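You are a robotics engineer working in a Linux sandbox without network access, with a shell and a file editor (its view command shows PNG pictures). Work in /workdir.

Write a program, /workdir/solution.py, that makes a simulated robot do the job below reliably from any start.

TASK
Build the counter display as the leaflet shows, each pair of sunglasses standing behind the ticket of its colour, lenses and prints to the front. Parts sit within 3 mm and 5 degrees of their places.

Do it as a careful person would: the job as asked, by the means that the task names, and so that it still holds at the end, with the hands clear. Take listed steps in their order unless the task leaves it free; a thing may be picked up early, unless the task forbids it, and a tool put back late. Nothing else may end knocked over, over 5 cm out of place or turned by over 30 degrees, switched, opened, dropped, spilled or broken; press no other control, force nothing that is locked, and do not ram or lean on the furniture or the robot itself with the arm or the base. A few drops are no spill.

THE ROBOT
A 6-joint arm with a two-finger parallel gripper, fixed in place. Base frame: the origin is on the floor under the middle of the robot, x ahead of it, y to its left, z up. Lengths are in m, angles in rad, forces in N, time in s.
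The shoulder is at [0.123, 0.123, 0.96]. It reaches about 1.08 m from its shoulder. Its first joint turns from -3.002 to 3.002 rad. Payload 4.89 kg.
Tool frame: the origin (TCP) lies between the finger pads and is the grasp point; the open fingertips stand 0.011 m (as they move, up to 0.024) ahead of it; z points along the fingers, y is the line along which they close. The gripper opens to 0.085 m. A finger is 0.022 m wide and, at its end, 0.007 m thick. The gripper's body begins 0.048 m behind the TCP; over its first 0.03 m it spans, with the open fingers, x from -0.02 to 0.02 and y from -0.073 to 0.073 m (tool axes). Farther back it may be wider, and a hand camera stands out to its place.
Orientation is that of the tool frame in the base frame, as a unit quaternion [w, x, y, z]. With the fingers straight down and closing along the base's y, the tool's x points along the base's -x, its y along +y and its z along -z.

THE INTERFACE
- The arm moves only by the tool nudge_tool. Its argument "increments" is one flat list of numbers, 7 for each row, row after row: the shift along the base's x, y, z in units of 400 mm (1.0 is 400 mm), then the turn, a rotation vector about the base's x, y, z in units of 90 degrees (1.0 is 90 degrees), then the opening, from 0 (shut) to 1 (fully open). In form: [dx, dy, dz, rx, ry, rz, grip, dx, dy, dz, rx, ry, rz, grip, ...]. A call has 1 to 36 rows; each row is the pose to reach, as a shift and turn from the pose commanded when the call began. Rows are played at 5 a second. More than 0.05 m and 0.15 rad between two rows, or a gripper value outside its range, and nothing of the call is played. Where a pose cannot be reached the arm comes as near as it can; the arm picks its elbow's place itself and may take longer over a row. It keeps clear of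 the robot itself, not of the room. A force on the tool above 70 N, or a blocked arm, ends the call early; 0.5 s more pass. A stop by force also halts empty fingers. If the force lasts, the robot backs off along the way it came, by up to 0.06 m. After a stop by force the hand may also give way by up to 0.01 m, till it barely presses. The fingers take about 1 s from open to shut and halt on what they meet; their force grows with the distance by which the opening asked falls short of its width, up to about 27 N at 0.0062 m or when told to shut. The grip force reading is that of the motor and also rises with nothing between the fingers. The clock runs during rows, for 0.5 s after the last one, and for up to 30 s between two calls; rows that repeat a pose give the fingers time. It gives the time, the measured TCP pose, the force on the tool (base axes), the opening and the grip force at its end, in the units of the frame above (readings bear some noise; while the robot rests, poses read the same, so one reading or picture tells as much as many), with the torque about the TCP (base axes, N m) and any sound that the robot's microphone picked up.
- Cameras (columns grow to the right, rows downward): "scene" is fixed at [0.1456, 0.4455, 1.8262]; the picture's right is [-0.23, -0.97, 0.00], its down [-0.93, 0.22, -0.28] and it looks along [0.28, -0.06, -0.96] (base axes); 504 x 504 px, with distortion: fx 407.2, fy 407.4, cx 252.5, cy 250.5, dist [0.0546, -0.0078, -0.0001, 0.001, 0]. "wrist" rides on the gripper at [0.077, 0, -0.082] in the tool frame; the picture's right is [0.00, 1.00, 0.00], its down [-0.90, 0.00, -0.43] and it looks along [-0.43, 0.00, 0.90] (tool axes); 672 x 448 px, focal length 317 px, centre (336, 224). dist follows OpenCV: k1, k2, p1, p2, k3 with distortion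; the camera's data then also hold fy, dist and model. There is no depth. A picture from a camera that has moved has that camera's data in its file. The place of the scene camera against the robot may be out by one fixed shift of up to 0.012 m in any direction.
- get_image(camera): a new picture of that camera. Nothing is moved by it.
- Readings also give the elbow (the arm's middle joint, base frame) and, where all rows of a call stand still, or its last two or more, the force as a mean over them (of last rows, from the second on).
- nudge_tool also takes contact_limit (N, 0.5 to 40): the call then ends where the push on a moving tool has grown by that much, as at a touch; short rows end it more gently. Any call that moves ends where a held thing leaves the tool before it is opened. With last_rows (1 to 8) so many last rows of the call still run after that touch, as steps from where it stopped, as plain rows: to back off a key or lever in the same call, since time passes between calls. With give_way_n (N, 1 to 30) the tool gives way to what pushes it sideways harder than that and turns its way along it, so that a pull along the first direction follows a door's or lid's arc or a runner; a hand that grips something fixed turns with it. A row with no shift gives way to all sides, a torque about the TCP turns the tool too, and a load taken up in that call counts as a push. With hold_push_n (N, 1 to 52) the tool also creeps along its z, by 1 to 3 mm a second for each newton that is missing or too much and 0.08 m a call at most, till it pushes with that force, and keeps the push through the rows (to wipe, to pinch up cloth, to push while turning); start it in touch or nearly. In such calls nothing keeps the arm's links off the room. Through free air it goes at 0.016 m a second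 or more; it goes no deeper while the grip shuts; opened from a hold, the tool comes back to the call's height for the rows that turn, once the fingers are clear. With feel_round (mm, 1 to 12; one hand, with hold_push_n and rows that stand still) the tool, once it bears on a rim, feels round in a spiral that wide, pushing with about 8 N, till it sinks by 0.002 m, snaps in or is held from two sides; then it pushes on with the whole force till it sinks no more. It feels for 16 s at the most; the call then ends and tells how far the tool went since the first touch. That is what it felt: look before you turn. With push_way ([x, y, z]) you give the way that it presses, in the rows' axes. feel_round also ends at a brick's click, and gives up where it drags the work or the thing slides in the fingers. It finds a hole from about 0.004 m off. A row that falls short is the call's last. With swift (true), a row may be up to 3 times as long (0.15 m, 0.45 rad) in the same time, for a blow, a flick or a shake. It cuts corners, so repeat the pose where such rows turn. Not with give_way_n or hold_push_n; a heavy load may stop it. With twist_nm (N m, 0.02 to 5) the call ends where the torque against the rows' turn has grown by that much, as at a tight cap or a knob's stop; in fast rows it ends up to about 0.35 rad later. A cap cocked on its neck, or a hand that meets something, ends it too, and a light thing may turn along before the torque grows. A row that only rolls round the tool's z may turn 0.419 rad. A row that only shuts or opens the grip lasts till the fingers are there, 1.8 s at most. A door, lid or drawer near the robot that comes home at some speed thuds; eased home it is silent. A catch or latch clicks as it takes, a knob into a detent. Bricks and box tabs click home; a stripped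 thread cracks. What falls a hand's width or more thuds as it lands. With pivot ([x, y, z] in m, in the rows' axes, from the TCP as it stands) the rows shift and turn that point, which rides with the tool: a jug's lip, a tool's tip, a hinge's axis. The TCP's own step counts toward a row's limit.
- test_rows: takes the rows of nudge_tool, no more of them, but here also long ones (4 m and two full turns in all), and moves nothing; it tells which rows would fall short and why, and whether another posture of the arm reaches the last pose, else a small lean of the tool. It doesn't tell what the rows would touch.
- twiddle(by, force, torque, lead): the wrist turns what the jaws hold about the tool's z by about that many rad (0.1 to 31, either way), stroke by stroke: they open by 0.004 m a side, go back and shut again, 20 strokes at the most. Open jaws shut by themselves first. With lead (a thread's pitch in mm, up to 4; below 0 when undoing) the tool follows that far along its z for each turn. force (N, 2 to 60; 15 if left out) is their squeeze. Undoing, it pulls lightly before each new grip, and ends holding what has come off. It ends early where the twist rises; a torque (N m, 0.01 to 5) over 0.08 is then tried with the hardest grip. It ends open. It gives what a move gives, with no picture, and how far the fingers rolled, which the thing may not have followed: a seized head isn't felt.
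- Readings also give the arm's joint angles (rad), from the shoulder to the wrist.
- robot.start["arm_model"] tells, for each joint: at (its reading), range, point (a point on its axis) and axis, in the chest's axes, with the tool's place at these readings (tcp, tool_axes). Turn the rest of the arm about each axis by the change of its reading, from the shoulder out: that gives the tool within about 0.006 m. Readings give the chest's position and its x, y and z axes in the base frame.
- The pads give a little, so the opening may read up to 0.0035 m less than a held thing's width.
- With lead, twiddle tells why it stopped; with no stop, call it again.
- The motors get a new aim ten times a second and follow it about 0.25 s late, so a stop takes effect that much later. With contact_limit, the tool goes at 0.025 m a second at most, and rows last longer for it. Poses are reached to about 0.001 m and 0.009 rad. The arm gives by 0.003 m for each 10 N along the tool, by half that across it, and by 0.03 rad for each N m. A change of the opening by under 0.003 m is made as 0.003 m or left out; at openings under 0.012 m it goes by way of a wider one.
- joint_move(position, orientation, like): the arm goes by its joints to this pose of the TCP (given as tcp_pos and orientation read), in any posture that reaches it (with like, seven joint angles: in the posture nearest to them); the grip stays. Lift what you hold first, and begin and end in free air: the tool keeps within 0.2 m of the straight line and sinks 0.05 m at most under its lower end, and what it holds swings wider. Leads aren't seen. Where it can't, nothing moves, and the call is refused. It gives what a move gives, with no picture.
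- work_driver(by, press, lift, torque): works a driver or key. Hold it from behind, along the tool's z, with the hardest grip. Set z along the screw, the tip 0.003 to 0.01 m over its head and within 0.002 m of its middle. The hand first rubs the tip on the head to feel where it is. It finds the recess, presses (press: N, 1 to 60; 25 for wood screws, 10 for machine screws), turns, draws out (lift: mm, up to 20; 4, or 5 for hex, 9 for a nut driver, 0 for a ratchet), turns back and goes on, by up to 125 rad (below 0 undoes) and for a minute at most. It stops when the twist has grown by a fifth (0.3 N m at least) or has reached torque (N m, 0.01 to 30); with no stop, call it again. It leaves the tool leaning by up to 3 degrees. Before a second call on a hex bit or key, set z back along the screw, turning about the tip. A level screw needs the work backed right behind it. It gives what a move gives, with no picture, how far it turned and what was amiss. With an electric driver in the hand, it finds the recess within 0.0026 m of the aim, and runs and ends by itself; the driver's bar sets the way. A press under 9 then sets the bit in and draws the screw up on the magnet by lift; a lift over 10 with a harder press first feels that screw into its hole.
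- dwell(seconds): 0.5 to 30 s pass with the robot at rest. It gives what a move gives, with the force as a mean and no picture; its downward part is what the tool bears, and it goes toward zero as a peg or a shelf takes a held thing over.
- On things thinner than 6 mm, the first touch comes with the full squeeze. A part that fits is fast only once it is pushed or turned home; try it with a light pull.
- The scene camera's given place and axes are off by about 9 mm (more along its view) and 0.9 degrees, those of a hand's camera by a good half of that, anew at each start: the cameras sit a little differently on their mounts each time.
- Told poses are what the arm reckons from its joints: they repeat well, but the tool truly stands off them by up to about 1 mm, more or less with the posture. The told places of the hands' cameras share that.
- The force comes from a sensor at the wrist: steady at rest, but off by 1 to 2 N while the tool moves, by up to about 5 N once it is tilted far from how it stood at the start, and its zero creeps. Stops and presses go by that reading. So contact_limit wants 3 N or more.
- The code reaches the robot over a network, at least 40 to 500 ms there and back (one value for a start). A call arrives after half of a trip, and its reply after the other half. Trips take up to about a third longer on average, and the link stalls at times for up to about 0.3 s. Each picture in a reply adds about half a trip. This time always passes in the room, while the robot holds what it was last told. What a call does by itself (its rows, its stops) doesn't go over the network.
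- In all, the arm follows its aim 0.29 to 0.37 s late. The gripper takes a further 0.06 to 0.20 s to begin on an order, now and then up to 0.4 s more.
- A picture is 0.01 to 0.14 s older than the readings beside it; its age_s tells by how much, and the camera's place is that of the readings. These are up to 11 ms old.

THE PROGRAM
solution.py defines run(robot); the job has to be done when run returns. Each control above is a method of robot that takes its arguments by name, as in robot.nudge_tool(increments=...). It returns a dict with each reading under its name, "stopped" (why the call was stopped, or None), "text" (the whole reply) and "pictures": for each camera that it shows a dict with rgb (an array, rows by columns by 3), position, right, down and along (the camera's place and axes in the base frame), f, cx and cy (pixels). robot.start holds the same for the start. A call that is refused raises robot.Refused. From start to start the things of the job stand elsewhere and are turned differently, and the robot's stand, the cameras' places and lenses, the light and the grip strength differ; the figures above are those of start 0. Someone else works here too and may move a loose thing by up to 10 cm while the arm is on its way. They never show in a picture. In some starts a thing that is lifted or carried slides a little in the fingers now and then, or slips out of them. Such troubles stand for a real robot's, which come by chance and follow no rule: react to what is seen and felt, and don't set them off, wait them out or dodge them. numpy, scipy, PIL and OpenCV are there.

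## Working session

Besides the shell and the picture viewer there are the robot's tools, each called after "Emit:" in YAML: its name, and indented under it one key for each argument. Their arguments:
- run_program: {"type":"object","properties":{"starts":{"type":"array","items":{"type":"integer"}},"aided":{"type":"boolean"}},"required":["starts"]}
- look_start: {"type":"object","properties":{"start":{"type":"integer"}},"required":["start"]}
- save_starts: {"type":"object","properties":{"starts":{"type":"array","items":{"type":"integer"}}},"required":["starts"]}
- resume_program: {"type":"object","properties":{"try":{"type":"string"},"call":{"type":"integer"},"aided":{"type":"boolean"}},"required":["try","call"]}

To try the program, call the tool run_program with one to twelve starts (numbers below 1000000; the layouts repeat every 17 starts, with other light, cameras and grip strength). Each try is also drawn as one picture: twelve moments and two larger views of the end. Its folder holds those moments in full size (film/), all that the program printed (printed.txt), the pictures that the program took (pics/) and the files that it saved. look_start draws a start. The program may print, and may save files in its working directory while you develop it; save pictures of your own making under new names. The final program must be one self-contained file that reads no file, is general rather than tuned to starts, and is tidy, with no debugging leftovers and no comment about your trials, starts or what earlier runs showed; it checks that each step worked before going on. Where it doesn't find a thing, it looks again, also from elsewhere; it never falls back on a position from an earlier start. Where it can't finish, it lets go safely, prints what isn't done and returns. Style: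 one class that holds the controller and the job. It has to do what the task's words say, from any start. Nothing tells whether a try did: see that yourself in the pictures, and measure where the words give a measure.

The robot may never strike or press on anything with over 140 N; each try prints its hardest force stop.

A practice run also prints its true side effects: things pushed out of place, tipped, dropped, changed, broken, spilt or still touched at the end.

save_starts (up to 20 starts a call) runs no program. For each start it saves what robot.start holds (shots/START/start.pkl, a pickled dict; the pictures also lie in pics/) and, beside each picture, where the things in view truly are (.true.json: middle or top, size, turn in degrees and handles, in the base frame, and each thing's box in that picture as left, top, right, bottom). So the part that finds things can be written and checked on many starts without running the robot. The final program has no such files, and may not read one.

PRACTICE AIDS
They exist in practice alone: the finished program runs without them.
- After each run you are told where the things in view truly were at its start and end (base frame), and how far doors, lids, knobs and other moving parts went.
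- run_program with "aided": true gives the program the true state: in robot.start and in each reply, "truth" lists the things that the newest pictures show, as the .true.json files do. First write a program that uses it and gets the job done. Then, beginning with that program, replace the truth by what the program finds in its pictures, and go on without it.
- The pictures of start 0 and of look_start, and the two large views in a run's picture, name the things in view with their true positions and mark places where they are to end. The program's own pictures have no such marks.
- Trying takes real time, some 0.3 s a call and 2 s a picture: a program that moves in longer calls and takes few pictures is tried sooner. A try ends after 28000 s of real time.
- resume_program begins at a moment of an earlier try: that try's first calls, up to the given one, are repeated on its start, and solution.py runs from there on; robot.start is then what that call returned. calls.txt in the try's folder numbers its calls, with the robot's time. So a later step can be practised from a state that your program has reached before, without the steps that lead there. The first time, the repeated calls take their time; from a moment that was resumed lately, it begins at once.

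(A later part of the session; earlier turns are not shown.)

```bash
cd /workdir && cat part2.py
```

```text
class DisplayBuilder:
    """The arm's controller, its eyes and the job."""

    def __init__(self, robot):
        self.robot = robot
        self.eye = MOUNT.copy()
        self.table = TABLE_GUESS
        self.things, self.fixtures, self.seats = [], [], []
        self.base = self.held = self.grip = None
        self.opening = 85.0
        self.take_reading(robot.start)
        self.measure_arm(robot.start)

    # ------------------------------------------------------------ the arm

    def take_reading(self, reading):
        self.reading = reading
        self.tool = np.eye(4)
        self.tool[:3, :3] = Rotation.from_quat(np.roll(reading["orientation"], -1)).as_matrix()
        self.tool[:3, 3] = np.array(reading["tcp_pos"]) * 1000
        self.gap = reading["finger_gap"] * 1000
        self.force = np.array(reading["ft_force"])

    def measure_arm(self, start):
        model = start["arm_model"]
        p = np.array(model["point"] + [model["tcp"]]) * 1000
        side = np.array(model["axis"][1])
        flat = p - np.outer(p @ side, side)
        self.arm = Record(root=p[0] + np.array(start["chest position"]) * 1000, offset=(p[6] - p[0]) @ side,
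                          upper=np.linalg.norm(flat[3] - flat[1]), fore=np.linalg.norm(flat[4] - flat[3]),
                          wrist=np.linalg.norm(np.cross(p[7] - p[5], model["axis"][6])),
                          hand=(p[7] - p[5]) @ model["axis"][6], roll=model["range"][6][1] - 0.12,
                          fold=np.add(model["range"][4], (0.1, -0.1)) - np.pi / 2)

    def bearing(self, T):
        return np.arctan2(T[..., 1, 3] - self.arm.root[1], T[..., 0, 3] - self.arm.root[0])

    def posture(self, T):
        """Where the joints stand for tool poses T, the reach to spare, and the angles of the wrist's first and last joints."""
        arm, z = self.arm, T[..., :3, 2]
        hub = T[..., :3, 3] - arm.hand * z - arm.root
        q = np.arctan2(hub[..., 1], hub[..., 0]) - np.arcsin(np.minimum(arm.offset / np.hypot(hub[..., 0], hub[..., 1]), 1))
        side = np.stack([-np.sin(q), np.cos(q), 0 * q], -1)
        link = np.cross(z, side)
        link /= np.linalg.norm(link, axis=-1, keepdims=True)
        wrist = hub - arm.wrist * link - arm.offset * side
        span = np.linalg.norm(wrist, axis=-1, keepdims=True)
        ahead = np.minimum((span ** 2 + arm.upper ** 2 - arm.fore ** 2) / (2 * span), arm.upper)
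        elbow = (wrist * ahead + np.cross(wrist, side) * np.sqrt(arm.upper ** 2 - ahead ** 2)) / span
        back, bend = -T[..., :3, 0], wrist + arm.offset * side
        joints = [hub, hub - 25 * z, bend, bend - 25 * link, wrist, wrist - 20 * side]
        joints += [wrist + s * (elbow - wrist) for s in (0.2, 0.4, 0.6)]
        return Record(joints=np.stack(joints, -2) + arm.root, spare=arm.upper + arm.fore - 5 - span[..., 0],
                      fold=(angle_about(side, link, wrist - elbow) + 2) % (2 * np.pi) - 2, roll=angle_about(z, link, back))

    def reaches(self, T, margin=0.0):
        posture = self.posture(T)
        return (posture.spare > margin) & (abs(posture.roll) < self.arm.roll) & (posture.fold == np.clip(posture.fold, *self.arm.fold))

    def within_reach(self, T):
        """The poses, each drawn in toward the robot as far as the arm needs."""
        T = np.array(T)
        for _ in range(6):
            inward = (self.arm.root - T[..., :3, 3]) * (1, 1, 0)
            inward /= np.linalg.norm(inward, axis=-1, keepdims=True)
            T[..., :3, 3] += inward * np.maximum(-self.posture(T).spare, 0)[..., None]
        return T

    def highest(self, T, extra):
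        """The pose T, raised by as much of the extra height as the arm reaches."""
        poses = np.array([raised(T, more) for more in np.linspace(extra, 0, 10)])
        return poses[np.argmax(np.r_[self.reaches(poses[:-1], 2), True])]

    def between(self, A, B, step=15.0):
        """Poses from A to B, with the wrist rolling the way that its joint allows."""
        ends = np.array([A, B])
        roll, bearing = self.posture(ends).roll, self.bearing(ends)
        level = [pose(yaw=-b) @ T @ turn("z", -r) for T, b, r in zip(ends, bearing, roll)]
        lean = rotvec(level[1] @ inv(level[0]))
        swing = np.linalg.norm(lean) + abs(roll[1] - roll[0] - bearing[1] + bearing[0])
        n = int(max(apart(A, B), 150 * swing) / step) + 1
        s = np.arange(1, n + 1)[:, None] / n
        spin = np.eye(6)[5]
        path = (twist(spin * (bearing[0] + s * (bearing[1] - bearing[0]))) @ twist(s * np.r_[0, 0, 0, lean]) @ level[0]
                @ twist(spin * (roll[0] + s * (roll[1] - roll[0]))))
        path[:, :3, 3] = A[:3, 3] + s * (B[:3, 3] - A[:3, 3])
        return path

    def paced(self, A, path, pace):
        """Rows from A along a path of close poses, so many mm each."""
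        path = np.concatenate([[A], path])
        moves = np.c_[np.diff(path[:, :3, 3], axis=0), rotvec(path[1:] @ inv(path[:-1]))]
        cost = np.maximum(np.linalg.norm(moves[:, :3], axis=1), np.linalg.norm(moves[:, 3:], axis=1) / 0.003) / pace
        clock = np.r_[0, np.cumsum(cost + 1e-9)]
        rows = []
        for t in np.linspace(0, clock[-1], int(clock[-1]) + 2)[1:]:
            i = min(np.searchsorted(clock, t), len(moves)) - 1
            part = moves[i] * (t - clock[i]) / (clock[i + 1] - clock[i])
            rows.append(twist(np.r_[0, 0, 0, part[3:]]) @ path[i])
            rows[-1][:3, 3] = path[i, :3, 3] + part[:3]
        return rows

    def play(self, poses, **options):
        """Plays the poses as rows; tells whether all of them ran."""
        origin = self.tool
        for first in range(0, len(poses), 36):
            chunk = np.array(poses[first:first + 36])
            rows = np.c_[(chunk[:, :3, 3] - origin[:3, 3]) / 400, rotvec(chunk @ inv(origin)) / (np.pi / 2),
                         np.full(len(chunk), np.clip(self.opening / 85, 0, 1))]
            try:
                self.take_reading(self.robot.nudge_tool(increments=rows.ravel().tolist(), **options))
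            except self.robot.Refused as refusal:
                raise Setback(f"a move was refused: {refusal}")
            DBG.move(self, chunk[-1], options)
            if angle(self.tool, chunk[-1]) < 0.004:
                self.tool[:3, :3] = chunk[-1][:3, :3]
            if self.held and (self.gap < max(0.15 * self.held.width, 1) or "left the tool" in (self.reading["stopped"] or "")):
                part, self.held = self.held, None
                behind = part.origin[:3, 3] - (self.tool @ self.grip)[:3, 3]
                part.T, part.astray = shifted(self.tool @ self.grip, behind * 70 / max(np.linalg.norm(behind), 140)), True
                raise Setback(f"the {part.form.name} left the fingers")
            if self.reading["stopped"] or "out of reach" in self.reading["text"]:
                return False
            origin = chunk[-1]
        return True

    def move(self, goal, pace=20.0, **options):
        """Goes straight to the goal."""
        rows = self.paced(self.tool, self.between(self.tool, goal), pace)
        return self.play(rows + rows[-1:] * 2, **options)

    def align(self, goal, **options):
        """Goes the last bit to the goal from one side, as the joints ignore the smallest steps; tells whether it met nothing."""
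        beside = shifted(goal, pose(yaw=self.bearing(goal))[:3, :3] @ (-1, 3, 2))
        for _ in range(4):
            if not self.play(self.paced(self.tool, beside[None], 4.0) + [beside] + [goal] * 3, **options):
                return False
            DBG("align", self.tool[:3, 3] - goal[:3, 3])
            if np.linalg.norm(self.tool[:2, 3] - goal[:2, 3]) < 0.35:
                break
        return True

    def set_opening(self, opening):
        self.opening = opening
        self.play([self.tool] * 3)

    def clearance(self, poses, gap, things, load=None):
        """How near the hand, the arm and a load come to the things and fixtures, at each of the poses."""
        B, b = obstacles(things, self.fixtures)
        own = np.tile(np.eye(4), (len(poses), 9, 1, 1))
        own[..., :3, 3] = self.posture(poses).joints
        bodies = [(*solids(poses, hand_boxes(gap)), 0), (own, np.zeros((9, 3)), 48)]
        if load is not None:
            bodies += [(*solids(pose(z=sag) @ poses @ self.grip, load.form.boxes), 0) for sag in (0, -12)]
        least = np.full(len(poses), 60.0)
        for A, a, radius in bodies:
            lo, hi = A[..., :3, 3].reshape(-1, 3).min(0), A[..., :3, 3].reshape(-1, 3).max(0)
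            span = (abs(B[:, :3, :3]) @ b[..., None])[..., 0] + np.linalg.norm(a, axis=1).max() + radius + 30
            near = ((B[:, :3, 3] + span > lo) & (B[:, :3, 3] - span < hi)).all(1)
            if near.any():
                least = np.minimum(least, gaps(A, a, B[near], b[near]).min(-1) - radius)
        return least

    def sidestep(self, gap, things):
        """Goes a little aside where something overhangs the hand or its load."""
        def room(step):
            aside = shifted(self.tool, step)
            way = [shifted(self.tool, s * step) for s in (0.25, 0.5, 0.75)] + [raised(aside, z) for z in range(0, 121, 15)]
            return min(self.clearance(self.within_reach(way), gap, things, self.held).min(), 3) - 0.02 * np.linalg.norm(step)

        if room(np.zeros(3)) < -4:
            step = max((pose(yaw=k * np.pi / 4)[:3, 0] * far for far in (0, 20, 40, 70) for k in range(8)), key=room)
            DBG("NOTE sidestep", step, room(np.zeros(3)), room(step))
            if room(step) > room(np.zeros(3)) + 4:
                self.move(self.within_reach(shifted(self.tool, step)), 8.0, contact_limit=8)

    def travel(self, goal, opening=None):
        """Goes to the goal on the lowest way that is free, and arrives with that opening."""
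        if opening is not None and self.clearance(self.tool[None], opening, self.things)[0] > 10:
            self.opening = opening
        gap = self.gap if self.held else max(self.gap, self.opening)
        things = [t for t in self.things if t is not self.held]
        if apart(self.tool, goal) > 80:
            self.sidestep(gap, things)
        start, goal, best = self.tool, self.within_reach(goal), None
        ends = np.array([start, goal])
        at_ends = self.clearance(ends, gap, things, self.held)
        for rise, pull in [(None, 0)] + sorted(itertools.product((0, 30, 70, 120, 180, 250), (0, 120, 240)), key=sum):
            stops = [start, goal]
            if rise is not None:
                tops = [raised(T, ends[:, 2, 3].max() + rise - T[2, 3]) for T in ends]
                drawn = [shifted(T, pose(yaw=self.bearing(T))[:3, 0] * -min(pull, max(self.radius(T) - 480, 0))) for T in tops]
                stops[1:1] = [tops[0], *drawn, tops[1]] if pull else tops
            legs = [self.within_reach(self.between(A, B)) for A, B in zip(stops, stops[1:]) if apart(A, B) + angle(A, B) > 0.01]
            legs = legs or [goal[None]]
            path = np.concatenate(legs)
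            away = [np.linalg.norm(path[:, :2, 3] - T[:2, 3], axis=1) + 100 * angle(path, T) for T in ends]
            needed = np.minimum(18, np.minimum(*(c - 1.5 + 0.25 * d for c, d in zip(at_ends, away))))
            margin = (self.clearance(path, gap, things, self.held) - needed).min()
            if best is None or margin > best[0] + 2 or margin >= 0:
                best = margin, legs
            if margin >= 0:
                break
        DBG("travel", rise, pull, best[0], at_ends)
        if best[0] < -12:
            raise Setback("no free way was found")
        rows = [start]
        for leg in best[1]:
            rows += self.paced(rows[-1], leg, 35.0 if self.held else 45.0) + [leg[-1]]
        if not self.play(rows[1:] + rows[-1:]) and apart(self.tool, goal) > 10:
            raise Setback("the arm was stopped on its way")
        if opening not in (None, self.opening):
            self.set_opening(opening)

    def radius(self, T):
        return np.linalg.norm(T[..., :2, 3] - self.arm.root[:2], axis=-1)

    def viewpoint(self, target, distance, heading, pitch=0.0, roll=0.0):
        """The tool pose from which the hand camera shows the target beside the fingers."""
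        T = pose(*target, heading) @ turn("x", roll) @ turn("y", -pitch) @ DOWN
        return T @ inv(self.eye @ turn("x", 6 * DEG) @ pose(z=distance))

    def look(self, target, distance, heading=None, pitch=5 * DEG, roll=0.0):
        """Takes a picture of the target from about there, or from as near to there as is free and within reach."""
        heading = self.bearing(pose(*target)) if heading is None else heading
        options = sorted(itertools.product((0, 40, 80, 130, 190), (0, 10, 20, 30)), key=lambda o: o[0] + 5 * o[1])
        poses = np.array([self.viewpoint(target, distance + more, heading, pitch + lean * DEG, roll) for more, lean in options])
        drawn = self.within_reach(poses)
        room = self.clearance(drawn, 85, [t for t in self.things if t is not self.held], self.held)
        cost = np.arange(len(poses)) + 0.3 * apart(poses, drawn) + 5 * np.maximum(25 - room, 0)
        self.travel(drawn[np.argmin(cost)], None if self.held else 85.0)
        return self.picture()

    # ------------------------------------------------------------ the eyes

    def picture(self, camera="wrist"):
        return self.make_view(self.robot.get_image(camera=camera)["pictures"][camera], camera == "wrist")

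    def make_view(self, picture, on_hand):
        told = np.eye(4)
        told[:3, :3] = Rotation.from_matrix(np.array([picture[k] for k in ("right", "down", "along")]).T).as_matrix()
        told[:3, 3] = np.array(picture["position"]) * 1000
        rgb = picture["rgb"].astype(np.float32)
        view = Record(rgb=rgb, smooth=cv2.GaussianBlur(rgb, (0, 0), 0.6), f=picture["f"], dist=picture.get("dist"),
                      centre=np.array([picture["cx"], picture["cy"]]) - 0.5, slopes={}, tones={}, told=told, tool=None,
                      hand=hand_boxes(self.gap + 2 * bool(self.held))[:14])
        if on_hand:
            self.tool[:3, :3] = (told @ inv(MOUNT))[:3, :3]
            view.tool = self.tool.copy()
            if self.held:
                self.held.T = self.tool @ self.grip
        DBG.view(self, view)
        return view

    def camera(self, view):
        return view.told if view.tool is None else view.tool @ self.eye

    def project(self, view, T, P):
        """The pixels of points in the frame T, and which of them the picture shows past the fingers."""
        C = apply(inv(self.camera(view)) @ T, P)
        uv = pixels(view, C)
        return uv, (C[..., 2] > 20) & in_picture(view, uv) & (sample(self.past_fingers(view), uv) > 0.9)

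    def past_fingers(self, view):
        """A mask of the pixels that the fingers leave free."""
        if "free" not in view.tones:
            mask = view.tones["free"] = np.ones(view.rgb.shape[:2], np.float32)
            for lo, hi in view.hand[:10] + [[-1.5], [1.5]] if view.tool is not None else ():
                uv = pixels(view, apply(inv(self.eye), list(itertools.product(*zip(lo, hi)))))
                cv2.fillConvexPoly(mask, cv2.convexHull(np.clip(uv, -9999, 9999).astype(np.int32)), 0)
        return view.tones["free"]

    def tone(self, view, name):
        """How much each pixel looks like that material."""
        if name not in view.tones:
            tint = tints(view.smooth) - self.cast
            bare = (abs(tint[::3, ::3, :2]).max(2) < 0.04) & (abs(tint[::3, ::3, 2]) < 0.5)
            tint[..., 2] -= np.median(tint[::3, ::3, 2][bare]) if bare.sum() > 500 else 0
            lo, hi = np.transpose(TONES[name]).astype(np.float32)
            soft = 0.04 + 0.4 * np.minimum(abs(lo), abs(hi))
            soft[2] = 0.19
            view.tones[name] = np.clip(np.minimum(tint - lo, hi - tint) / soft + 0.5, 0, 1).prod(2).astype(np.float32)
        return view.tones[name]

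    def in_colour(self, view, colour):
        """The view with only that colour left in it."""
        if colour is None:
            return view
        image = np.repeat(self.tone(view, colour)[..., None] * 40 + 100, 3, axis=2)
        return Record(**dict(vars(view), rgb=image, smooth=image, slopes={}))

    def visible(self, view, form, T, others=()):
        """The edge points of a shape at T that a view shows, with their pixels and normals."""
        camera = self.camera(view)
        M = inv(camera) @ T
        P, D = outline(form, inv(M)[:3, 3])
        C = apply(M, P)
        uv = pixels(view, C)
        along = pixels(view, apply(M, P + D)) - uv
        length = np.linalg.norm(along, axis=1)
        ok = (C[:, 2] > 20) & in_picture(view, uv) & (length * C[:, 2] / view.f > 0.15)
        screens = [(T, form.screens, -0.25), (view.tool, view.hand, 1.5)]
        for U, boxes, margin in screens + [(thing.T, thing.form.boxes, 0.5) for thing in others]:
            back = inv(U)
            ok[ok] = ~hidden(apply(back, camera[:3, 3]), apply(back @ T, P[ok]), boxes, margin)
        return Record(P=P[ok], uv=uv[ok], normal=along[ok, ::-1] * (-1, 1) / length[ok, None], length=length[ok])

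    def search(self, form, T, views, spans, steps, others=(), about=None, probes=()):
        """The pose on a grid round T (shifts and turns in the frame 'about', else its own) that the edges bear out best.

        With probes, which are such shifts and turns, the edges that they would move count most.
        """
        about = T if about is None else about
        axes = [np.arange(-round(a / b), round(a / b) + 1) * b if a else [0] for a, b in zip(spans, steps)]
        poses = about @ twist(np.array(list(itertools.product(*axes)))) @ inv(about) @ T
        total, count = np.zeros(len(poses)), 0
        for view in views:
            edges = self.visible(view, form, T, others)
            if len(edges.P) < 5:
                continue
            worth = np.ones(len(edges.P))
            if len(probes):
                moved = [self.project(view, about @ twist(probe) @ inv(about) @ T, edges.P)[0] - edges.uv for probe in probes]
                worth = edges.length * np.clip(abs((moved * edges.normal).sum(-1)).max(0) / 2, 0.1, 1)
            P, normal, worth = (a[::len(a) // 160 + 1] for a in (edges.P, edges.normal, worth))
            M = (inv(self.camera(view)) @ poses).astype(np.float32)
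            C = P.astype(np.float32) @ M[:, :3, :3].transpose(0, 2, 1) + M[:, None, :3, 3]
            blur = float(np.clip(round(0.9 * steps[0] * view.f / np.median(C[0, :, 2])) / 2, 1, 6))
            weights = np.c_[normal[:, 0] ** 2, 2 * normal[:, 0] * normal[:, 1], normal[:, 1] ** 2].astype(np.float32)
            S = sample(slopes(view, blur), pixels(view, C))
            across = np.maximum((S * weights).sum(-1), 0)
            strength = np.sqrt(np.maximum(2 * across - S[..., 0] - S[..., 2], 0))
            total += (strength / (strength + 0.08)) @ worth
            count += worth.sum()
        return (poses[np.argmax(total)], total.max() / count) if count else (T, 0.0)

    def support(self, form, T, views, others=(), about=None, probes=()):
        """How well the views' edges bear out a shape at T."""
        return self.search(form, T, views, (0,) * 6, (1,) * 6, others, about, probes)[1]

    def adjust(self, sightings, sigma, reaches=(3, 2, 2, 1.5)):
        """Fits x, of spread sigma, so that shapes lie on the pictures' edges.

        A sighting holds a view, a shape, the shape's pose in that camera's frame as a function of x,
        and the things that may hide it.
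        """
        sigma = np.add(sigma, 1e-6)
        x = np.zeros(len(sigma))
        for reach in reaches:
            rows = []
            for view, form, place, others in sightings:
                edges = self.visible(view, form, self.camera(view) @ place(x), others)
                if len(edges.P):
                    offset, strength = edge_offsets(view, edges.uv, edges.normal, reach)
                    nudged = np.array([place(x + e) for e in np.diag(sigma * 1e-3)])
                    moved = pixels(view, edges.P @ nudged[:, :3, :3].transpose(0, 2, 1) + nudged[:, None, :3, 3]) - edges.uv
                    rows.append(np.c_[-offset, ramp(strength, 0.02, 0.1), (moved * edges.normal).sum(2).T / 1e-3])
            if not rows:
                return Record(x=x, good=0.0, count=0, spread=sigma)
            rows = np.vstack(rows)
            r, trust, J, u = rows[:, 0], rows[:, 1], rows[:, 2:], np.zeros(len(x))
            for _ in range(4):
                w = trust / (1 + ((r + J @ u) / (0.3 * reach)) ** 2) ** 2
                H = (J.T * w) @ J + np.eye(len(x))
                u = -np.linalg.solve(H, J.T @ (w * r) + x / sigma)
            x, r = x + u * sigma, r + J @ u
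        return Record(x=x, good=np.mean((abs(r) < 0.47 * reach) & (trust > 0.2)), count=len(r),
                      spread=np.sqrt(np.diag(inv(H))) * sigma)

    def fit(self, form, T, views, sigma, others=(), about=None, log=True):
        """The pose near T, within the spreads sigma in the frame 'about' or its own, that fits the views' edges."""
        about = T if about is None else about
        rest = inv(about) @ T
        scale = np.clip(0.8 * views[-1].f / apart(self.camera(views[-1]), T @ pose(z=form.size[2])), 1, 1.6)
        result = self.adjust([(view, form, lambda x, M=inv(self.camera(view)) @ about: M @ twist(x) @ rest, others)
                              for view in views], sigma, np.array([3, 2, 2, 1.5]) * scale)
        result.T = about @ twist(result.x) @ rest
        log and DBG.fit(self, form, result, views, others)
        return result

    def fit_free(self, thing, T, views, scales=(1, 1)):
        """Fits a thing in all six freedoms, beginning at T with steps of so many mm."""
        form, others, half = thing.form, self.around(thing), pose(z=thing.form.size[2] / 2)
        plain = [self.in_colour(view, thing.colour) for view in views]
        steps = np.r_[1, 1, 1, [2 / np.hypot(*np.delete(form.size, k)) for k in range(3)]]
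        spans = np.minimum(5 * steps, (3, 3, 3, 0.2, 0.2, 0.2))
        for scale, freedoms in itertools.product(scales, ((0, 2, 4), (1, 2, 3), (0, 1, 5))):
            T = self.search(form, T, plain, scale * spans * np.isin(range(6), freedoms), scale * steps, others, T @ half)[0]
        return self.weigh(thing, self.fit(form, T, views, steps, others, T @ half), views)

    def weigh(self, thing, seen, views):
        """Adds to a fit how well the views bear it out, and spoils it where the thing's colour is missing."""
        form, others = thing.form, self.around(thing)
        plain = [self.in_colour(view, thing.colour) for view in views if thing.colour]
        seen.worth = self.support(form, seen.T, views + plain, others)
        if thing.colour:
            core = np.array([0, 0, form.size[2] / 2])
            inside = [core + (self.visible(v, form, seen.T, others).P - core) * (0.7 if form is TICKET else 1) for v in views]
            shown = [sample(self.tone(v, thing.colour), self.project(v, seen.T, P)[0]) for v, P in zip(views, inside)]
            seen.cover = max(tone.sum() / (len(tone) + 10) for tone in shown)
            if seen.cover < 0.2:
                seen.good = seen.worth = 0.0
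        return seen

    def fit_colour(self, colour, T, views, span):
        """The pose near T on the table at which the views show most of a pair of sunglasses in its colour."""
        points, x = GLASSES.P[GLASSES.R > 0], np.zeros(3)

        def at(x):
            return pose(x[0], x[1], 0, x[2] / 60) @ pose(yaw=yaw_of(T), z=T[2, 3]) @ tumble

        tumble, spot = inv(pose(*T[:3, 3], yaw_of(T))) @ T, pose(*T[:2, 3])
        for blur in (3.0, 1.5):
            shown = []
            for view in views:
                M, ok = inv(self.camera(view)) @ spot, self.project(view, spot @ at(x), points)[1]
                if ok.sum() > 20:
                    width = blur * view.f / np.median(apply(M @ at(x), points[ok])[:, 2])
                    shown.append((view, M, points[ok], cv2.GaussianBlur(self.tone(view, colour), (0, 0), width)))
            if not shown:
                return T, 0.0

            def cover(x):
                return np.concatenate([sample(image, pixels(v, apply(M @ at(x), P))) for v, M, P, image in shown]).mean()

            x = minimize(lambda x: 0.002 * x @ x / span ** 2 - cover(x), x, method="L-BFGS-B", options=dict(eps=0.1, maxiter=25)).x
        return spot @ at(x), cover(x)

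    def plan_map(self, views, images, frame, size, cell):
        """The views' images laid onto the level plane of a frame, and averaged."""
        X, Y = np.meshgrid(*[np.arange(-s / 2, s / 2, cell) for s in size])
        P = apply(frame, np.stack([X, Y, 0 * X], -1).reshape(-1, 3))
        total, weight = np.zeros(len(P), np.float32), np.zeros(len(P), np.float32)
        for view, image in zip(views, images):
            eye = self.camera(view)[:3, 3]
            uv, ok = self.project(view, np.eye(4), P)
            w = ((eye[2] - frame[2, 3]) / np.linalg.norm(P[ok] - eye, axis=1)) ** 4
            total[ok] += w * sample(image, uv[ok])
            weight[ok] += w
        return (total / np.maximum(weight, 0.02)).reshape(X.shape)

    def bars(self, form, views, images, frame, size, count):
        """Poses and scores of the places on the table, within a rectangle, that look most like a shape from above."""
        cell = 2.0 if form.bar[0] < 50 else 4.0
        frame = pose(*frame[:2, 3], self.table, yaw_of(frame))
        found = find_bars(self.plan_map(views, images, raised(frame, form.level), size, cell), cell, *form.bar, count)
        return [(frame @ pose(c * cell - size[0] / 2, r * cell - size[1] / 2, 0, yaw), score) for c, r, yaw, score in found]

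    def best_views(self, views, form, T, count=3):
        """The views that show most of a thing, and from closest."""
        def worth(view):
            return self.project(view, T, form.P[::5])[1].mean() ** 2 / apart(self.camera(view), T)
        return sorted(views, key=worth)[-count:]

    def refine(self, form, T, views, colour=None, others=(), span=8.0):
        """Fits a thing that rests near T, whichever way round it is turned."""
        about = middle(form, T)
        flips = [T, about @ pose(yaw=np.pi) @ inv(about) @ T] if form.sided or not stands(T) else [T]
        if form is GLASSES:
            flips = [U for U, cover in (self.fit_colour(colour, U, views, span) for U in flips) if cover > 0.25]
            if not flips:
                return Record(T=T, good=0.0, count=0)
            span = 4.0
        radius = extent(form, inv(about) @ T)[1, 0]
        spans, steps = (span, span, 0, 0, 0, min(span / radius, np.pi / 4)), (2, 2, 1, 1, 1, min(2 / radius, 0.15))
        found = [self.search(form, U, views, spans, steps, others, middle(form, U))[0] for U in flips]
        return max((self.fit(form, U, views, (3, 3, 0.5, 0.002, 0.002, 3 / radius), others, middle(form, U)) for U in found),
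                   key=lambda seen: seen.good)

    def find(self, form, views, frame, size, count, colour=None, others=()):
        """Up to so many things of one form that stand on the table within a rectangle, the surest first."""
        found = []
        for T, score in self.bars(form, views, [self.tone(v, colour or form.tone) for v in views], frame, size, count + 8):
            if score > 0.15 and len(found) < count + 2 and not any(overlap(form, T, other) for other in others):
                seen = self.refine(form, T, self.best_views(views, form, T), colour, others)
                if self.convincing(form, seen):
                    found.append(thing_at(form, seen.T, colour, good=seen.good, worth=seen.good * score))
        kept = []
        for thing in sorted(found, key=lambda thing: -thing.worth):
            if not any(overlap(form, thing.T, other) for other in kept):
                kept.append(thing)
        return kept[:count]

    @staticmethod
    def convincing(form, seen):
        return seen.count >= 20 and seen.good > (0.38 if form is GLASSES else 0.45)

    def lettered(self, thing, view):
        """How strongly upright strokes show on the long face of a thing that the view sees, at what height, and whether that is its front."""
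        front = apply(inv(thing.T), self.camera(view)[:3, 3])[1] < 0
        half, low, high = thing.form.lettering
        X, Z = np.meshgrid(np.arange(-half, half, 0.5), np.arange(max(low, thing.sunk - 1), high, 0.5))
        uv, ok = self.project(view, thing.T, np.stack([X, 0 * X + thing.form.size[1] * (0.5 - front), Z], -1))
        if ok.all(0).sum() < 20:
            return Record(contrast=0.0, height=high, front=front)
        face = cv2.GaussianBlur(np.log(sample(view.smooth, uv)[:, ok.all(0)] + 30), (0, 0), 1.0)
        up, along = (np.linalg.norm(slope, axis=2) for slope in np.gradient(face, axis=(0, 1)))
        rows = np.convolve(np.maximum(along - 0.2 * up, 0).mean(1), np.ones(6) / 6, "valid")
        DBG("lettering", thing.form.name, thing.colour, 1000 * rows.max(), Z[rows.argmax() + 3, 0], front)
        return Record(contrast=rows.max(), height=Z[rows.argmax() + 3, 0], front=front)
```

```bash
cd /workdir && sed -n 1,400p part3.py
```

```text
    # ------------------------------------------------------------ taking stock

    def spot_base(self, view, frame, size):
        """The base's rough pose, from the colour of its wood."""
        tint = tints(view.smooth)
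        usual = np.median(tint[tint[..., 2] > np.percentile(tint[..., 2], 60)], axis=0)
        wood = ramp(tint[..., 0] - usual[0], 0.08, 0.25) * ramp(tint[..., 2] - usual[2], -1.8, -1.4)
        return self.bars(BASE, [view], [wood.astype(np.float32)], frame, size, 1)[0][0]

    def calibrate(self, scene):
        """Looks at the base from several sides and finds its pose, the table's colour and the hand camera's true mount."""
        rough = self.spot_base(scene, pose(600, 300), (1200, 1800))
        heading = yaw_of(rough) + np.sign(rough[:2, 1] @ (rough[:2, 3] - self.arm.root[:2])) * np.pi / 2
        self.fixtures = [solids(pose(*rough[:3, 3], heading - np.pi / 2), np.array([block(2000, 700, -50, 150)]))]
        views, sightings = [], []
        for swing, pitch, roll, distance in ((0, -5, 0, 340), (-90, -5, 0, 330), (-30, -5, 30, 300), (0, 30, 0, 300),
                                             (30, -5, -30, 300), (90, -5, 0, 330), (0, 0, 0, 270)):
            view = self.look(apply(rough, (0, 0, 22)), distance, heading + swing * DEG, pitch * DEG, roll * DEG)
            if not views:
                rough = self.spot_base(view, rough, (600, 450))
            tries = [self.search(BASE, rough @ pose(yaw=flip), [view], (20, 20, 24, 0, 0, 3 * DEG), (4, 4, 8, 1, 1, 1.5 * DEG))
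                     for flip in ((0,) if views else (0, np.pi))]
            tries = [self.search(BASE, T, [view], (4, 4, 6, 0, 0, DEG), (1, 1, 2, 1, 1, 0.5 * DEG)) for T, _ in tries]
            seen = self.fit(BASE, max(tries, key=lambda t: t[1])[0], [view], (5, 5, 5, 0.02, 0.02, 0.02))
            view.slopes.clear()
            if seen.good > 0.55:
                views.append(view)
                sightings.append(inv(self.camera(view)) @ seen.T)
                rough = pose(*seen.T[:3, 3], yaw_of(seen.T))
        if len(views) < 5:
            raise Setback("the base was not found")

        def misses(x):
            return np.concatenate([(pixels(v, apply(inv(v.tool @ self.eye @ twist(x[4:])) @ rough @ pose(*x[:4]), BASE.P[::20]))
                                    - pixels(v, apply(M, BASE.P[::20]))).ravel() for v, M in zip(views, sightings)])

        x = least_squares(misses, np.zeros(10), x_scale=(5, 5, 5, 0.02, 5, 5, 5, 0.01, 0.01, 0.01), loss="soft_l1").x
        self.eye = self.eye @ twist(x[4:])
        self.base = thing_at(BASE, rough @ pose(*x[:4]))
        self.table, self.heading, self.things = self.base.T[2, 3], heading, [self.base]
        around = np.array([a + s * np.subtract(b, a) for a, b in rim(400, 224, 0) for s in np.linspace(0, 1, 30)])
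        shown = [(view, *self.project(view, self.base.T, around)) for view in views]
        self.cast = np.median(np.vstack([tints(sample(view.smooth, uv[ok])) for view, uv, ok in shown]), axis=0)
        return views

    def fit_mount(self, things, views):
        """Refines the hand camera's mount, the table's height and the poses of things that rest on it, all at once."""
        def rest(x, i):
            return things[i].T @ pose(x[7 + 3 * i], x[8 + 3 * i], x[6], x[9 + 3 * i])

        for thing in things:
            thing.T = self.on_table(thing.T)
        x = self.adjust([(view, thing.form, lambda x, v=view, i=i: inv(v.tool @ self.eye @ twist(x[:6])) @ rest(x, i), ())
                         for view in views for i, thing in enumerate(things)],
                        (5, 5, 5, 0.01, 0.01, 0.01, 3) + (5, 5, 0.02) * len(things), (5, 4, 3, 2, 1.5)).x
        self.eye, self.table = self.eye @ twist(x[:6]), self.table + x[6]
        for i, thing in enumerate(things):
            thing.T = rest(x, i)

    def read_leaflet(self, bench):
        """Finds the leaflet's plan; gives its pose and the colour that it shows over each post."""
        for across in (130, 20, 240, -100, -220):
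            view = self.look(apply(bench, (across, 195, 45)), 310, self.heading, 30 * DEG)
            tries = [T if T[:2, 0] @ bench[:2, 0] > 0 else T @ pose(yaw=np.pi) for T, _ in
                     self.bars(PLAN, [view], [self.tone(view, "wood")], bench @ pose(across, 230), (500, 220), 4)]
            T, score = max((self.search(PLAN, T, [view], (16, 20, 0, 0, 0, 0.2), (2, 2, 1, 1, 1, 0.03)) for T in tries),
                           key=lambda t: t[1])
            seen = self.fit(PLAN, T, [view], (3, 3, 1, 0.02, 0.005, 0.03))
            if seen.good > 0.7 and seen.count > 0.6 * len(PLAN.P):
                break
        else:
            raise Setback("the leaflet's plan was not found")
        view = self.look(apply(seen.T, (0, 0, 45)), 220, yaw_of(seen.T) + np.pi / 2, 35 * DEG)
        T = self.fit(PLAN, seen.T, [view], (3, 3, 1, 0.02, 0.005, 0.03)).T @ SHEET
        spots = [(x, y) for y in (-56, 16) for x in (-85, 85)]
        patch = np.array([(x, y, 0) for x in range(-70, 71, 2) for y in range(-12, 13, 2)])
        tint = np.array([tints(sample(view.smooth, self.project(view, T, (patch + (*spot, 0)) * PLAN_SCALE)[0]))[:, :2].mean(0)
                         for spot in spots])
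        hue = dict(zip(COLOURS, np.array([(0.9, 0.45), (0.2, -1), (-0.4, 0.9), (-0.85, -0.5)])))
        order = max(itertools.permutations(COLOURS), key=lambda names: sum(t @ hue[n] for t, n in zip(tint, names)))
        DBG("plan", order, tint - tint.mean(0))
        return T, dict(zip(spots, order))

    def fill_racks(self, views):
        """Finds the parts that stand in the racks, the surest first."""
        tries = []
        for rack in [t for t in self.things if t.form in RACKS]:
            for at, forms in RACKS[rack.form]:
                for form in forms:
                    part = thing_at(form, rack.T @ at, None, rack, slot=at, sunk=rack.form.size[2] - at[2, 3])
                    near = self.best_views(views, form, part.T)
                    if form is TICKET:
                        strip = [(x, y, 20) for x in range(-14, 15, 2) for y in range(-3, 4)]
                        shown = [(v, *self.project(v, part.T, strip)) for v in near]
                        part.colour = max(COLOURS, key=lambda c: sum(sample(self.tone(v, c), uv)[ok].sum() for v, uv, ok in shown))
                    tries.append((self.fit_seated(part, near), part))
        for seen, part in sorted(tries, key=lambda pair: -pair[0].good):
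            wanted = any(form is part.form and colour == part.colour for form, colour, _ in self.missing())
            vacant = not any(t.on is part.on and t.slot is part.slot for t in self.things)
            DBG("rack", part.form.name, seen.good, wanted and vacant)
            if wanted and vacant and (seen.good > 0.35 or part.form is MIRROR):
                part.T, part.home = seen.T, (part.on, part.slot, part.sunk)
                self.things.append(part)

    def fit_seated(self, part, views):
        """Fits a part that stands in a hole or slot, where it may lean."""
        form, others, T = part.form, self.around(part), part.on.T @ part.slot
        about = T @ pose(z=4)
        spans, steps, sigma = form.play
        for scale in (1, 0.4):
            T = self.search(form, T, [self.in_colour(view, part.colour) for view in views], np.multiply(spans, scale),
                            np.multiply(steps, 0.5 + scale / 2), others, about)[0]
        return self.weigh(part, self.fit(form, T, views, sigma, others, about), views)

    def around(self, thing):
        return [t for t in self.things if t is not thing and apart(t.T, thing.T) < 330]

    def missing(self):
        wanted = [(POST_RACK, None, 1), (TICKET_RACK, None, 1), (STAND, None, 1), (HEADER, None, 1), (CRADLE, None, 4),
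                  *((GLASSES, colour, 1) for colour in COLOURS), (UPRIGHT, None, 2), (TALL_POST, None, 2), (MIRROR, None, 1),
                  *((TICKET, colour, 1) for colour in COLOURS), (SHORT_POST, None, 2)]
        counts = [(form, colour, n - sum(t.form is form and t.colour == colour for t in self.things)) for form, colour, n in wanted]
        return [entry for entry in counts if entry[2] > 0]

    def take_stock(self):
        """Calibrates the camera, reads the leaflet and finds every part."""
        scene = self.make_view(self.robot.start["pictures"]["scene"], False)
        self.move(raised(self.tool, max(0, self.table + 290 - self.tool[2, 3])))
        try:
            views = self.calibrate(scene)
        except Setback:
            self.travel(pose(380, -150, self.table + 320) @ DOWN)
            views = self.calibrate(self.picture("scene"))
        bench = pose(*self.base.T[:3, 3], self.heading - np.pi / 2)
        self.fixtures = [solids(bench, np.array([block(2000, 700, -50, 0), block(700, 330, 0, 215, 560, -100),
                                                 block(700, 700, 0, 190, -560, 0), block(700, 370, 0, 215, 560, 200)]))]
        sheet, colours = self.read_leaflet(bench)
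        self.fixtures.append(solids(sheet, LEAFLET))
        stations = ((-400, 80, 20), (-420, -150, 20), (-130, -190, 0), (130, -190, 0), (330, -150, 0), (520, -130, -20), (420, 70, -20))
        for shift, pitch in ((0, 5), (90, 20), (-70, -10)):
            views += [self.look(apply(bench, (u + shift * np.sign(u), v, 20)), 400, self.heading + swing * DEG, pitch * DEG)
                      for u, v, swing in stations]
            for stage in ((POST_RACK, TICKET_RACK, STAND, HEADER, CRADLE), (GLASSES, SHORT_POST)):
                for form, colour, count in self.missing():
                    if form in stage:
                        self.things += self.find(form, views, bench @ pose(0, -20), (1300, 720), count, colour, self.things)
                if STAND in stage:
                    self.fit_mount([t for t in self.things if t.form in (BASE, POST_RACK, TICKET_RACK, HEADER, CRADLE)], views)
                    self.fill_racks(views)
                for view in views:
                    view.slopes.clear()
            if not self.missing():
                break
        else:
            raise Setback("not found: " + ", ".join(f"{colour or ''} {form.name}".strip() for form, colour, _ in self.missing()))
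        self.measure_bench(bench, views, sheet)
        self.list_seats(colours)
        DBG("stock", [(t.form.name, t.colour, (inv(bench) @ t.T)[:2, 3].round()) for t in self.things])

    def measure_bench(self, bench, views, sheet):
        """Notes the part of the table that the job takes up, the table's front edge, and what the arm has to keep clear of."""
        taken = np.vstack([apply(inv(bench) @ t.T, t.form.P)[:, :2] for t in self.things])
        low, high, top = taken.min(0), taken.max(0), raised(bench, self.table - bench[2, 3])
        guess = top @ pose(y=low[1] - 20)
        views = self.best_views(views, EDGE, guess)
        seen = self.fit(EDGE, self.search(EDGE, guess, views, (0, 90, 0, 0, 0, 0.2), (3, 3, 1, 1, 1, 0.015))[0], views, (0, 3, 0, 0, 0, 0.02))
        DBG("edge", seen.good)
        found = seen.good > 0.6
        self.bench = Record(T=top, low=low, high=high, edge=seen.T if found else guess @ pose(y=70))
        beside = np.array([block(400, 800, 0, 220, high[0] + 290), block(400, 800, 0, 120, low[0] - 320)])
        self.fixtures = [solids(seen.T if found else guess @ pose(y=-100), EDGE.boxes), solids(top, beside), solids(sheet, LEAFLET)]

    def list_seats(self, colours):
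        """The seats in the leaflet's order.

        Each tells its step, its part, the seats beneath it, its pose on the base, how deep the part goes in,
        and how far in front of it the hand stops to see it.
        """
        def seat(step, form, on, at, depth, aside, colour=None):
            self.seats.append(Record(step=step, form=form, on=on, at=at, depth=depth, aside=aside, colour=colour,
                                     part=None, tries=0, trouble="it was not reached"))
            return self.seats[-1]

        uprights = [seat(1, UPRIGHT, [], pose(x, 74, 6), 16, 0) for x in (-75, 75)]
        mirror = seat(2, MIRROR, uprights, pose(0, 74, 22), 150, 22)
        seat(3, HEADER, uprights + [mirror], pose(0, 74, 162), 10, 45)
        posts = {(x, y): seat(4, form, [], pose(x, y, 6), 16, 0)
                 for form, y in ((TALL_POST, 16), (SHORT_POST, -56)) for x in (-85, 85)}
        cradles = {spot: seat(5 + (spot[1] > 0), CRADLE, [posts[spot]], posts[spot].at @ pose(0, -6, posts[spot].form.boxes[0, 1, 2]),
                              10, 55) for spot in colours}
        for spot, cradle in cradles.items():
            seat(7, TICKET, [cradle], cradle.at @ pose(0, -19.5, 15), 7, 22, colours[spot])
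        for spot, cradle in cradles.items():
            seat(8, GLASSES, [cradle], cradle.at @ pose(0, 6, 16), 6, 0, colours[spot])

    # ------------------------------------------------------------ keeping track

    def shift(self, thing, T):
        """Notes a thing's new pose; what stands on it goes along."""
        change = T @ inv(thing.T)
        for other in self.things:
            if other is thing or other.on is thing:
                other.T = change @ other.T

    def on_table(self, T):
        return pose(*T[:2, 3], self.table, yaw_of(T))

    def locate(self, thing, views, sought=True):
        """Finds a thing that stands on the table again, also if it was moved; tells whether it is in sight.

        One that was moved along its length still fits half well at its old place, so the one that is sought has to fit closely.
        Sunglasses that were moved may have toppled, and need a closer look.
        """
        form, others = thing.form, self.around(thing)
        seen = self.refine(form, self.on_table(thing.T), views, thing.colour, others, 4.0)
        there = self.convincing(form, seen)
        if not there or sought and seen.good < 0.72 or apart(seen.T, thing.T) > 10:
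            found = self.find(form, views, thing.T, np.add(form.bar[0], (260, 260)), 1, thing.colour, [t for t in others if t.on is not thing])
            for match in found:
                if not there or match.good > seen.good + 0.05 and apart(match.T, seen.T) > 4:
                    DBG("moved?", form.name, thing.colour, seen.good, seen.count, match.good, apart(match.T, thing.T))
                    self.shift(thing, match.T @ pose(yaw=np.pi * (not form.sided and match.T[:2, 0] @ thing.T[:2, 0] < 0)))
                    thing.astray = form is GLASSES
                    return True
        if there and (sought or apart(seen.T, thing.T) > 4):
            self.shift(thing, seen.T)
        return there

    def sight(self, part):
        """Looks at a part and its neighbours, until the part is found."""
        carrier = part.on or part
        for distance, swing, pitch in ((230, 0, 5), (340, 0, 5), (330, -50, 15), (330, 50, -10)):
            top = apply(part.T, (0, 0, 0.7 * part.form.size[2]))
            view = self.look(top, distance, self.bearing(part.T) + swing * DEG, pitch * DEG)
            found = self.locate(carrier, [view])
            for other in self.things:
                if not (other.on or other.astray or other is carrier) and self.project(view, other.T, other.form.P)[1].mean() > 0.8:
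                    self.locate(other, [view], sought=False)
            if found and part.on:
                seen = self.fit_seated(part, [view])
                found = self.convincing(part.form, seen) or part.form is MIRROR
                part.T = seen.T if found else part.T
            if found:
                return
        part.astray = True
        raise Setback(f"the {part.form.name} was not found")

    def slot_places(self, part, seat, views):
        """Fits of a part in or over its seat and its rack's slot, where they are near."""
        spot, fits = part.T, []
        for on, at, depth in [(self.base, seat.at, seat.depth)] + [part.home] * bool(part.home):
            if np.linalg.norm((on.T @ at - spot)[:2, 3]) < 120:
                if on is self.base:
                    self.fit_base(views)
                else:
                    self.locate(on, views)
                part.T, part.on, part.slot = on.T @ at, on, at
                seated = self.fit_placed(part, views) if on is self.base else self.fit_seated(part, views)
                seated.worth += 0.08
                loose = [self.fit_free(part, raised(seated.T, h), views) for h in np.arange(0, depth + 1, 4) if part.form is not MIRROR]
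                fits += [Record(**vars(seen), place=(on, at, depth)) for seen in [seated] + loose]
        part.T, part.on = spot, None
        return fits

    def rests(self, part, T):
        """Whether a part at T would bear on the table or on another thing."""
        boxes = obstacles([t for t in self.things if t is not part], self.fixtures[1:])
        return extent(part.form, T)[0, 2] < self.table + 4 or gaps(*solids(raised(T, -4), part.form.boxes), *boxes).min() < 0

    def resting_places(self, part, views, expected):
        """Fits of a part where it is expected and where the views hint that it stands, lies or leans."""
        form, others, hints = part.form, [t for t in self.things if t is not part], [expected] * (expected is not None)
        floors = {0} | {2 * round((apply(t.T, t.form.P)[:, 2].max() - self.table) / 2)
                        for t in others if t.form in (BASE, CRADLE, *RACKS) and apart(t.T, part.T) < 400}
        boxes = obstacles([t for t in others if t.form is not GLASSES], self.fixtures[1:])
        smooth = [1 / (1 + np.sqrt(slopes(view, 1.0)[..., ::2].sum(2)) / 0.04) - 1 for view in views]
        for R, height in itertools.product([np.eye(4), *form.falls], floors):
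            length, width, top = np.ptp(extent(form, R), axis=0)
            looks = [(smooth, (length - 5, width - 5, 5), top)] * (form.tone != "metal" and not part.colour)
            if part.colour or form.tone:
                toned = [self.tone(view, part.colour or form.tone) for view in views]
                looks.append((toned, form.bar, form.level) if stands(R) else (toned, (length, width, 10), 0.7 * top))
            for images, bar, level in looks:
                poses = [T @ raised(resting(form, R), height) for T, score in
                         self.bars(Record(bar=bar, level=level + height), views, images, part.T, (440, 440), 12) if score > 0.1]
                hints += [T for T in poses if gaps(*solids(T, form.boxes), *boxes).min() > -10 and self.rests(part, T)][:2 if height else 4]
        fits = sorted((self.weigh(part, self.refine(form, T, views, part.colour, others), views) for T in hints), key=lambda seen: -seen.worth)
        leaning = [self.fit_free(part, seen.T, views, (3, 2, 1, 1)) for seen in fits[:3] if seen.count]
        for seen in fits:
            seen.worth += 0.05
        return [Record(**vars(seen), place=(None, None, 0)) for seen in fits + leaning
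                if gaps(*solids(seen.T, form.boxes), *boxes).min() > -7 and extent(form, seen.T)[0, 2] > self.table - 4
                and self.rests(part, seen.T) and self.shows_its_material(part, seen.T, views)]

    def shows_its_material(self, part, T, views):
        """Whether a cradle shows white on top unless it is upside down; other parts look alike from all sides."""
        if part.form is not CRADLE or abs(T[2, 2]) < 0.7:
            return True
        face = [(x, y, 11 + 11 * np.sign(T[2, 2])) for x in range(-70, 71, 10) for y in (-10, 0, 10)]
        white = max(sample(self.tone(view, "white"), self.project(view, T, face)[0]).mean() for view in views)
        return (white > 0.3) == stands(T)

    def recover(self, part, seat):
        """Searches for a part that has slipped or sits askew, from where it was last known to be over the whole table.

        A find counts only when views aimed at it bear it out.
        """
        def lead(T, glimpsed=False):
            at, expected = middle(form, T)[:3, 3], T if glimpsed or self.rests(part, T) else None
            if expected is None:
                at[2] = (in_seat[2] if np.linalg.norm((in_seat - at)[:2]) < 120 else self.table) + form.size[2] / 2
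            return Record(at=at, expected=expected, glimpsed=glimpsed)

        form, in_seat = part.form, (self.base.T @ seat.at)[:3, 3]
        leads = [lead(T) for T in (part.T, part.origin, *(self.bench.T @ pose(x, y, 300) for x in (0, -330, 330) for y in (-180, 30)))]
        self.move(self.highest(self.tool, 25))
        visited, best = [], None
        while leads and len(visited) < 14 and (best is None or leads[0].glimpsed):
            spot = leads.pop(0)
            if any(np.linalg.norm(spot.at - other.at) < 45 and other.glimpsed >= spot.glimpsed for other in visited):
                continue
            visited.append(spot)
            part.T = pose(*spot.at[:2], self.table, yaw_of(self.bench.T))
            views = [self.look(spot.at, distance, None, pitch * DEG, roll * DEG)
                     for distance, pitch, roll in ((320, 5, 0), (230, 15, 25), (230, 15, -25))]
            fits = self.slot_places(part, seat, views)
            if not any(seen.good > 0.75 and seen.worth > 0.5 for seen in fits):
                fits += self.resting_places(part, views, spot.expected)
            for seen in fits:
                seen.rank = (seen.worth + 0.25 * (seen.good - 0.5)) * seen.count / (seen.count + 60)
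                seen.off = middle(form, seen.T)[:3, 3] - spot.at
            fits = sorted((seen for seen in fits if self.convincing(form, seen)), key=lambda seen: -seen.rank)
            DBG("NOTE recover", *[(seen.good, seen.worth, seen.count, seen.place[0] and seen.place[0].form.name, seen.off, seen.T[2, :3].round(1)) for seen in fits[:3]])
            for seen in fits:
                sure = seen.rank > 0.33 and (seen.good + seen.worth > 1 or form is GLASSES)
                if sure and np.linalg.norm(seen.off) < 50 and (best is None or seen.rank > best.rank):
                    best = seen
            leads[:0] = [lead(seen.T, True) for seen in fits[:1] if seen.rank > (best.rank if best else 0.2)]
        if best is None:
            self.things.remove(part)
            raise Setback(f"the {form.name} was not found again")
        part.T, (part.on, part.slot, part.sunk) = best.T, best.place
        part.astray = not part.on and not (best.T[2, 2] > 0.999 and best.T[2, 3] < self.table + 3)

    def read_front(self, part):
        """Turns a part's own frame so that its print is on the front, and the right way up."""
        frame = middle(part.form, part.T)
        heading = yaw_of(frame) + np.sign(frame[:2, 1] @ (frame[:2, 3] - self.arm.root[:2])) * np.pi / 2
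        faces = (self.lettered(part, self.look(frame[:3, 3], 190, heading - np.pi / 2, 0.0, roll * DEG)) for roll in (38, -38))
        face = next(faces)
        if face.contrast < 0.03:
            other = next(faces)
            if face.contrast < max(other.contrast * (other.front != face.front), 0.014):
                face = Record(front=not face.front, height=other.height if other.contrast > 0.014 else part.form.size[2])
        flip = pose(yaw=0 if face.front else np.pi)
        if part.form is TICKET and face.height < 11 and not part.on:
            flip = flip @ pose(z=24) @ turn("y", np.pi)
        part.T = part.T @ flip
        if part.on:
            part.slot = part.slot @ flip

    # ------------------------------------------------------------ handling

    @staticmethod
    def grasps(form):
        """Each way to hold a part: its cost, the tool's pose in the part's frame, and the width between the jaws."""
        found = []
        for yaw, x, y, z, past, cost in form.grips:
            width = form.size[0 if yaw else 1] - 2 * abs(y)
            for tilt, flip in itertools.product(range(-56, 57, 8), (0, 180)):
                G = (pose(x, y, z, (yaw + flip) * DEG) @ turn("y", tilt * DEG) @ DOWN @ pose(z=past - fingertip(width)))
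                if gaps(*solids(G, hand_boxes(width)[6:]), *solids(np.eye(4), form.boxes)).min() > 0.5:
                    found.append((cost + abs(tilt) / 8 + (tilt / 30) ** 2, G, width))
        return sorted(found, key=lambda grasp: grasp[0])

    @staticmethod
    def slant_grasps(form):
        """The same for a fallen part: across one of its edges; for sunglasses the temples, a lens or its lower rim."""
        if form is GLASSES:
            sides = [(pose(0, 3, 33.5) @ inv(ON_FACE), 6.0, (0, -8, 8), (0, -16, 16)),
                     (pose(0, -10, 23.6) @ ON_FACE, 47.0, (-35, 35), (0, -48, 48, -56, 56)),
                     (pose(0, -10.2, 10) @ turn("x", np.pi), 4.0, (-35, 35), (0, -16, 16))]
            return [(abs(x) / 4 + abs(tilt) / 16, pose(x) @ side @ pose(yaw=flip * DEG) @ turn("y", tilt * DEG) @ DOWN
                     @ pose(z=7 - fingertip(width)), width)
                    for side, width, places, tilts in sides for x, tilt, flip in itertools.product(places, tilts, (0, 180))]
        found, half = [], np.r_[form.size[:2], form.boxes[0, 1, 2]] / 2
        for (i, j, k), si, sj, flip, tilt, deep, short in itertools.product(
                itertools.permutations(range(3)), (1, -1), (1, -1), (1, -1), (0, 34 * DEG, 42 * DEG), (4, 9, 18, 40),
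                (0.1, 1.5) if form is TICKET else (1.5, 5)):
            if form.size[k] == 2 * half[k] < 60:
                u, v, y = np.eye(3)[[i, j, k]] * np.c_[[si, sj, flip]]
                z, G = -u * np.cos(tilt) - v * np.sin(tilt), np.eye(4)
                tip = (half * (0, 0, 1) + u * max(half[i] - deep, short + 11 * np.sin(tilt) - half[i])
                       + v * max(half[j] - deep, short + 11 * np.cos(tilt) - half[j]))
                G[:3] = np.c_[np.cross(y, z), y, z, tip - z * fingertip(2 * half[k])]
                if gaps(*solids(G, hand_boxes(2 * half[k])[6:]), *solids(np.eye(4), form.boxes)).min() > 0.5:
                    found.append((short / 2 + abs(np.log2(deep / 18)), G, 2 * half[k]))
        return found

    def approach_cost(self, T, gap, part, supports, lift, least=1.5):
```

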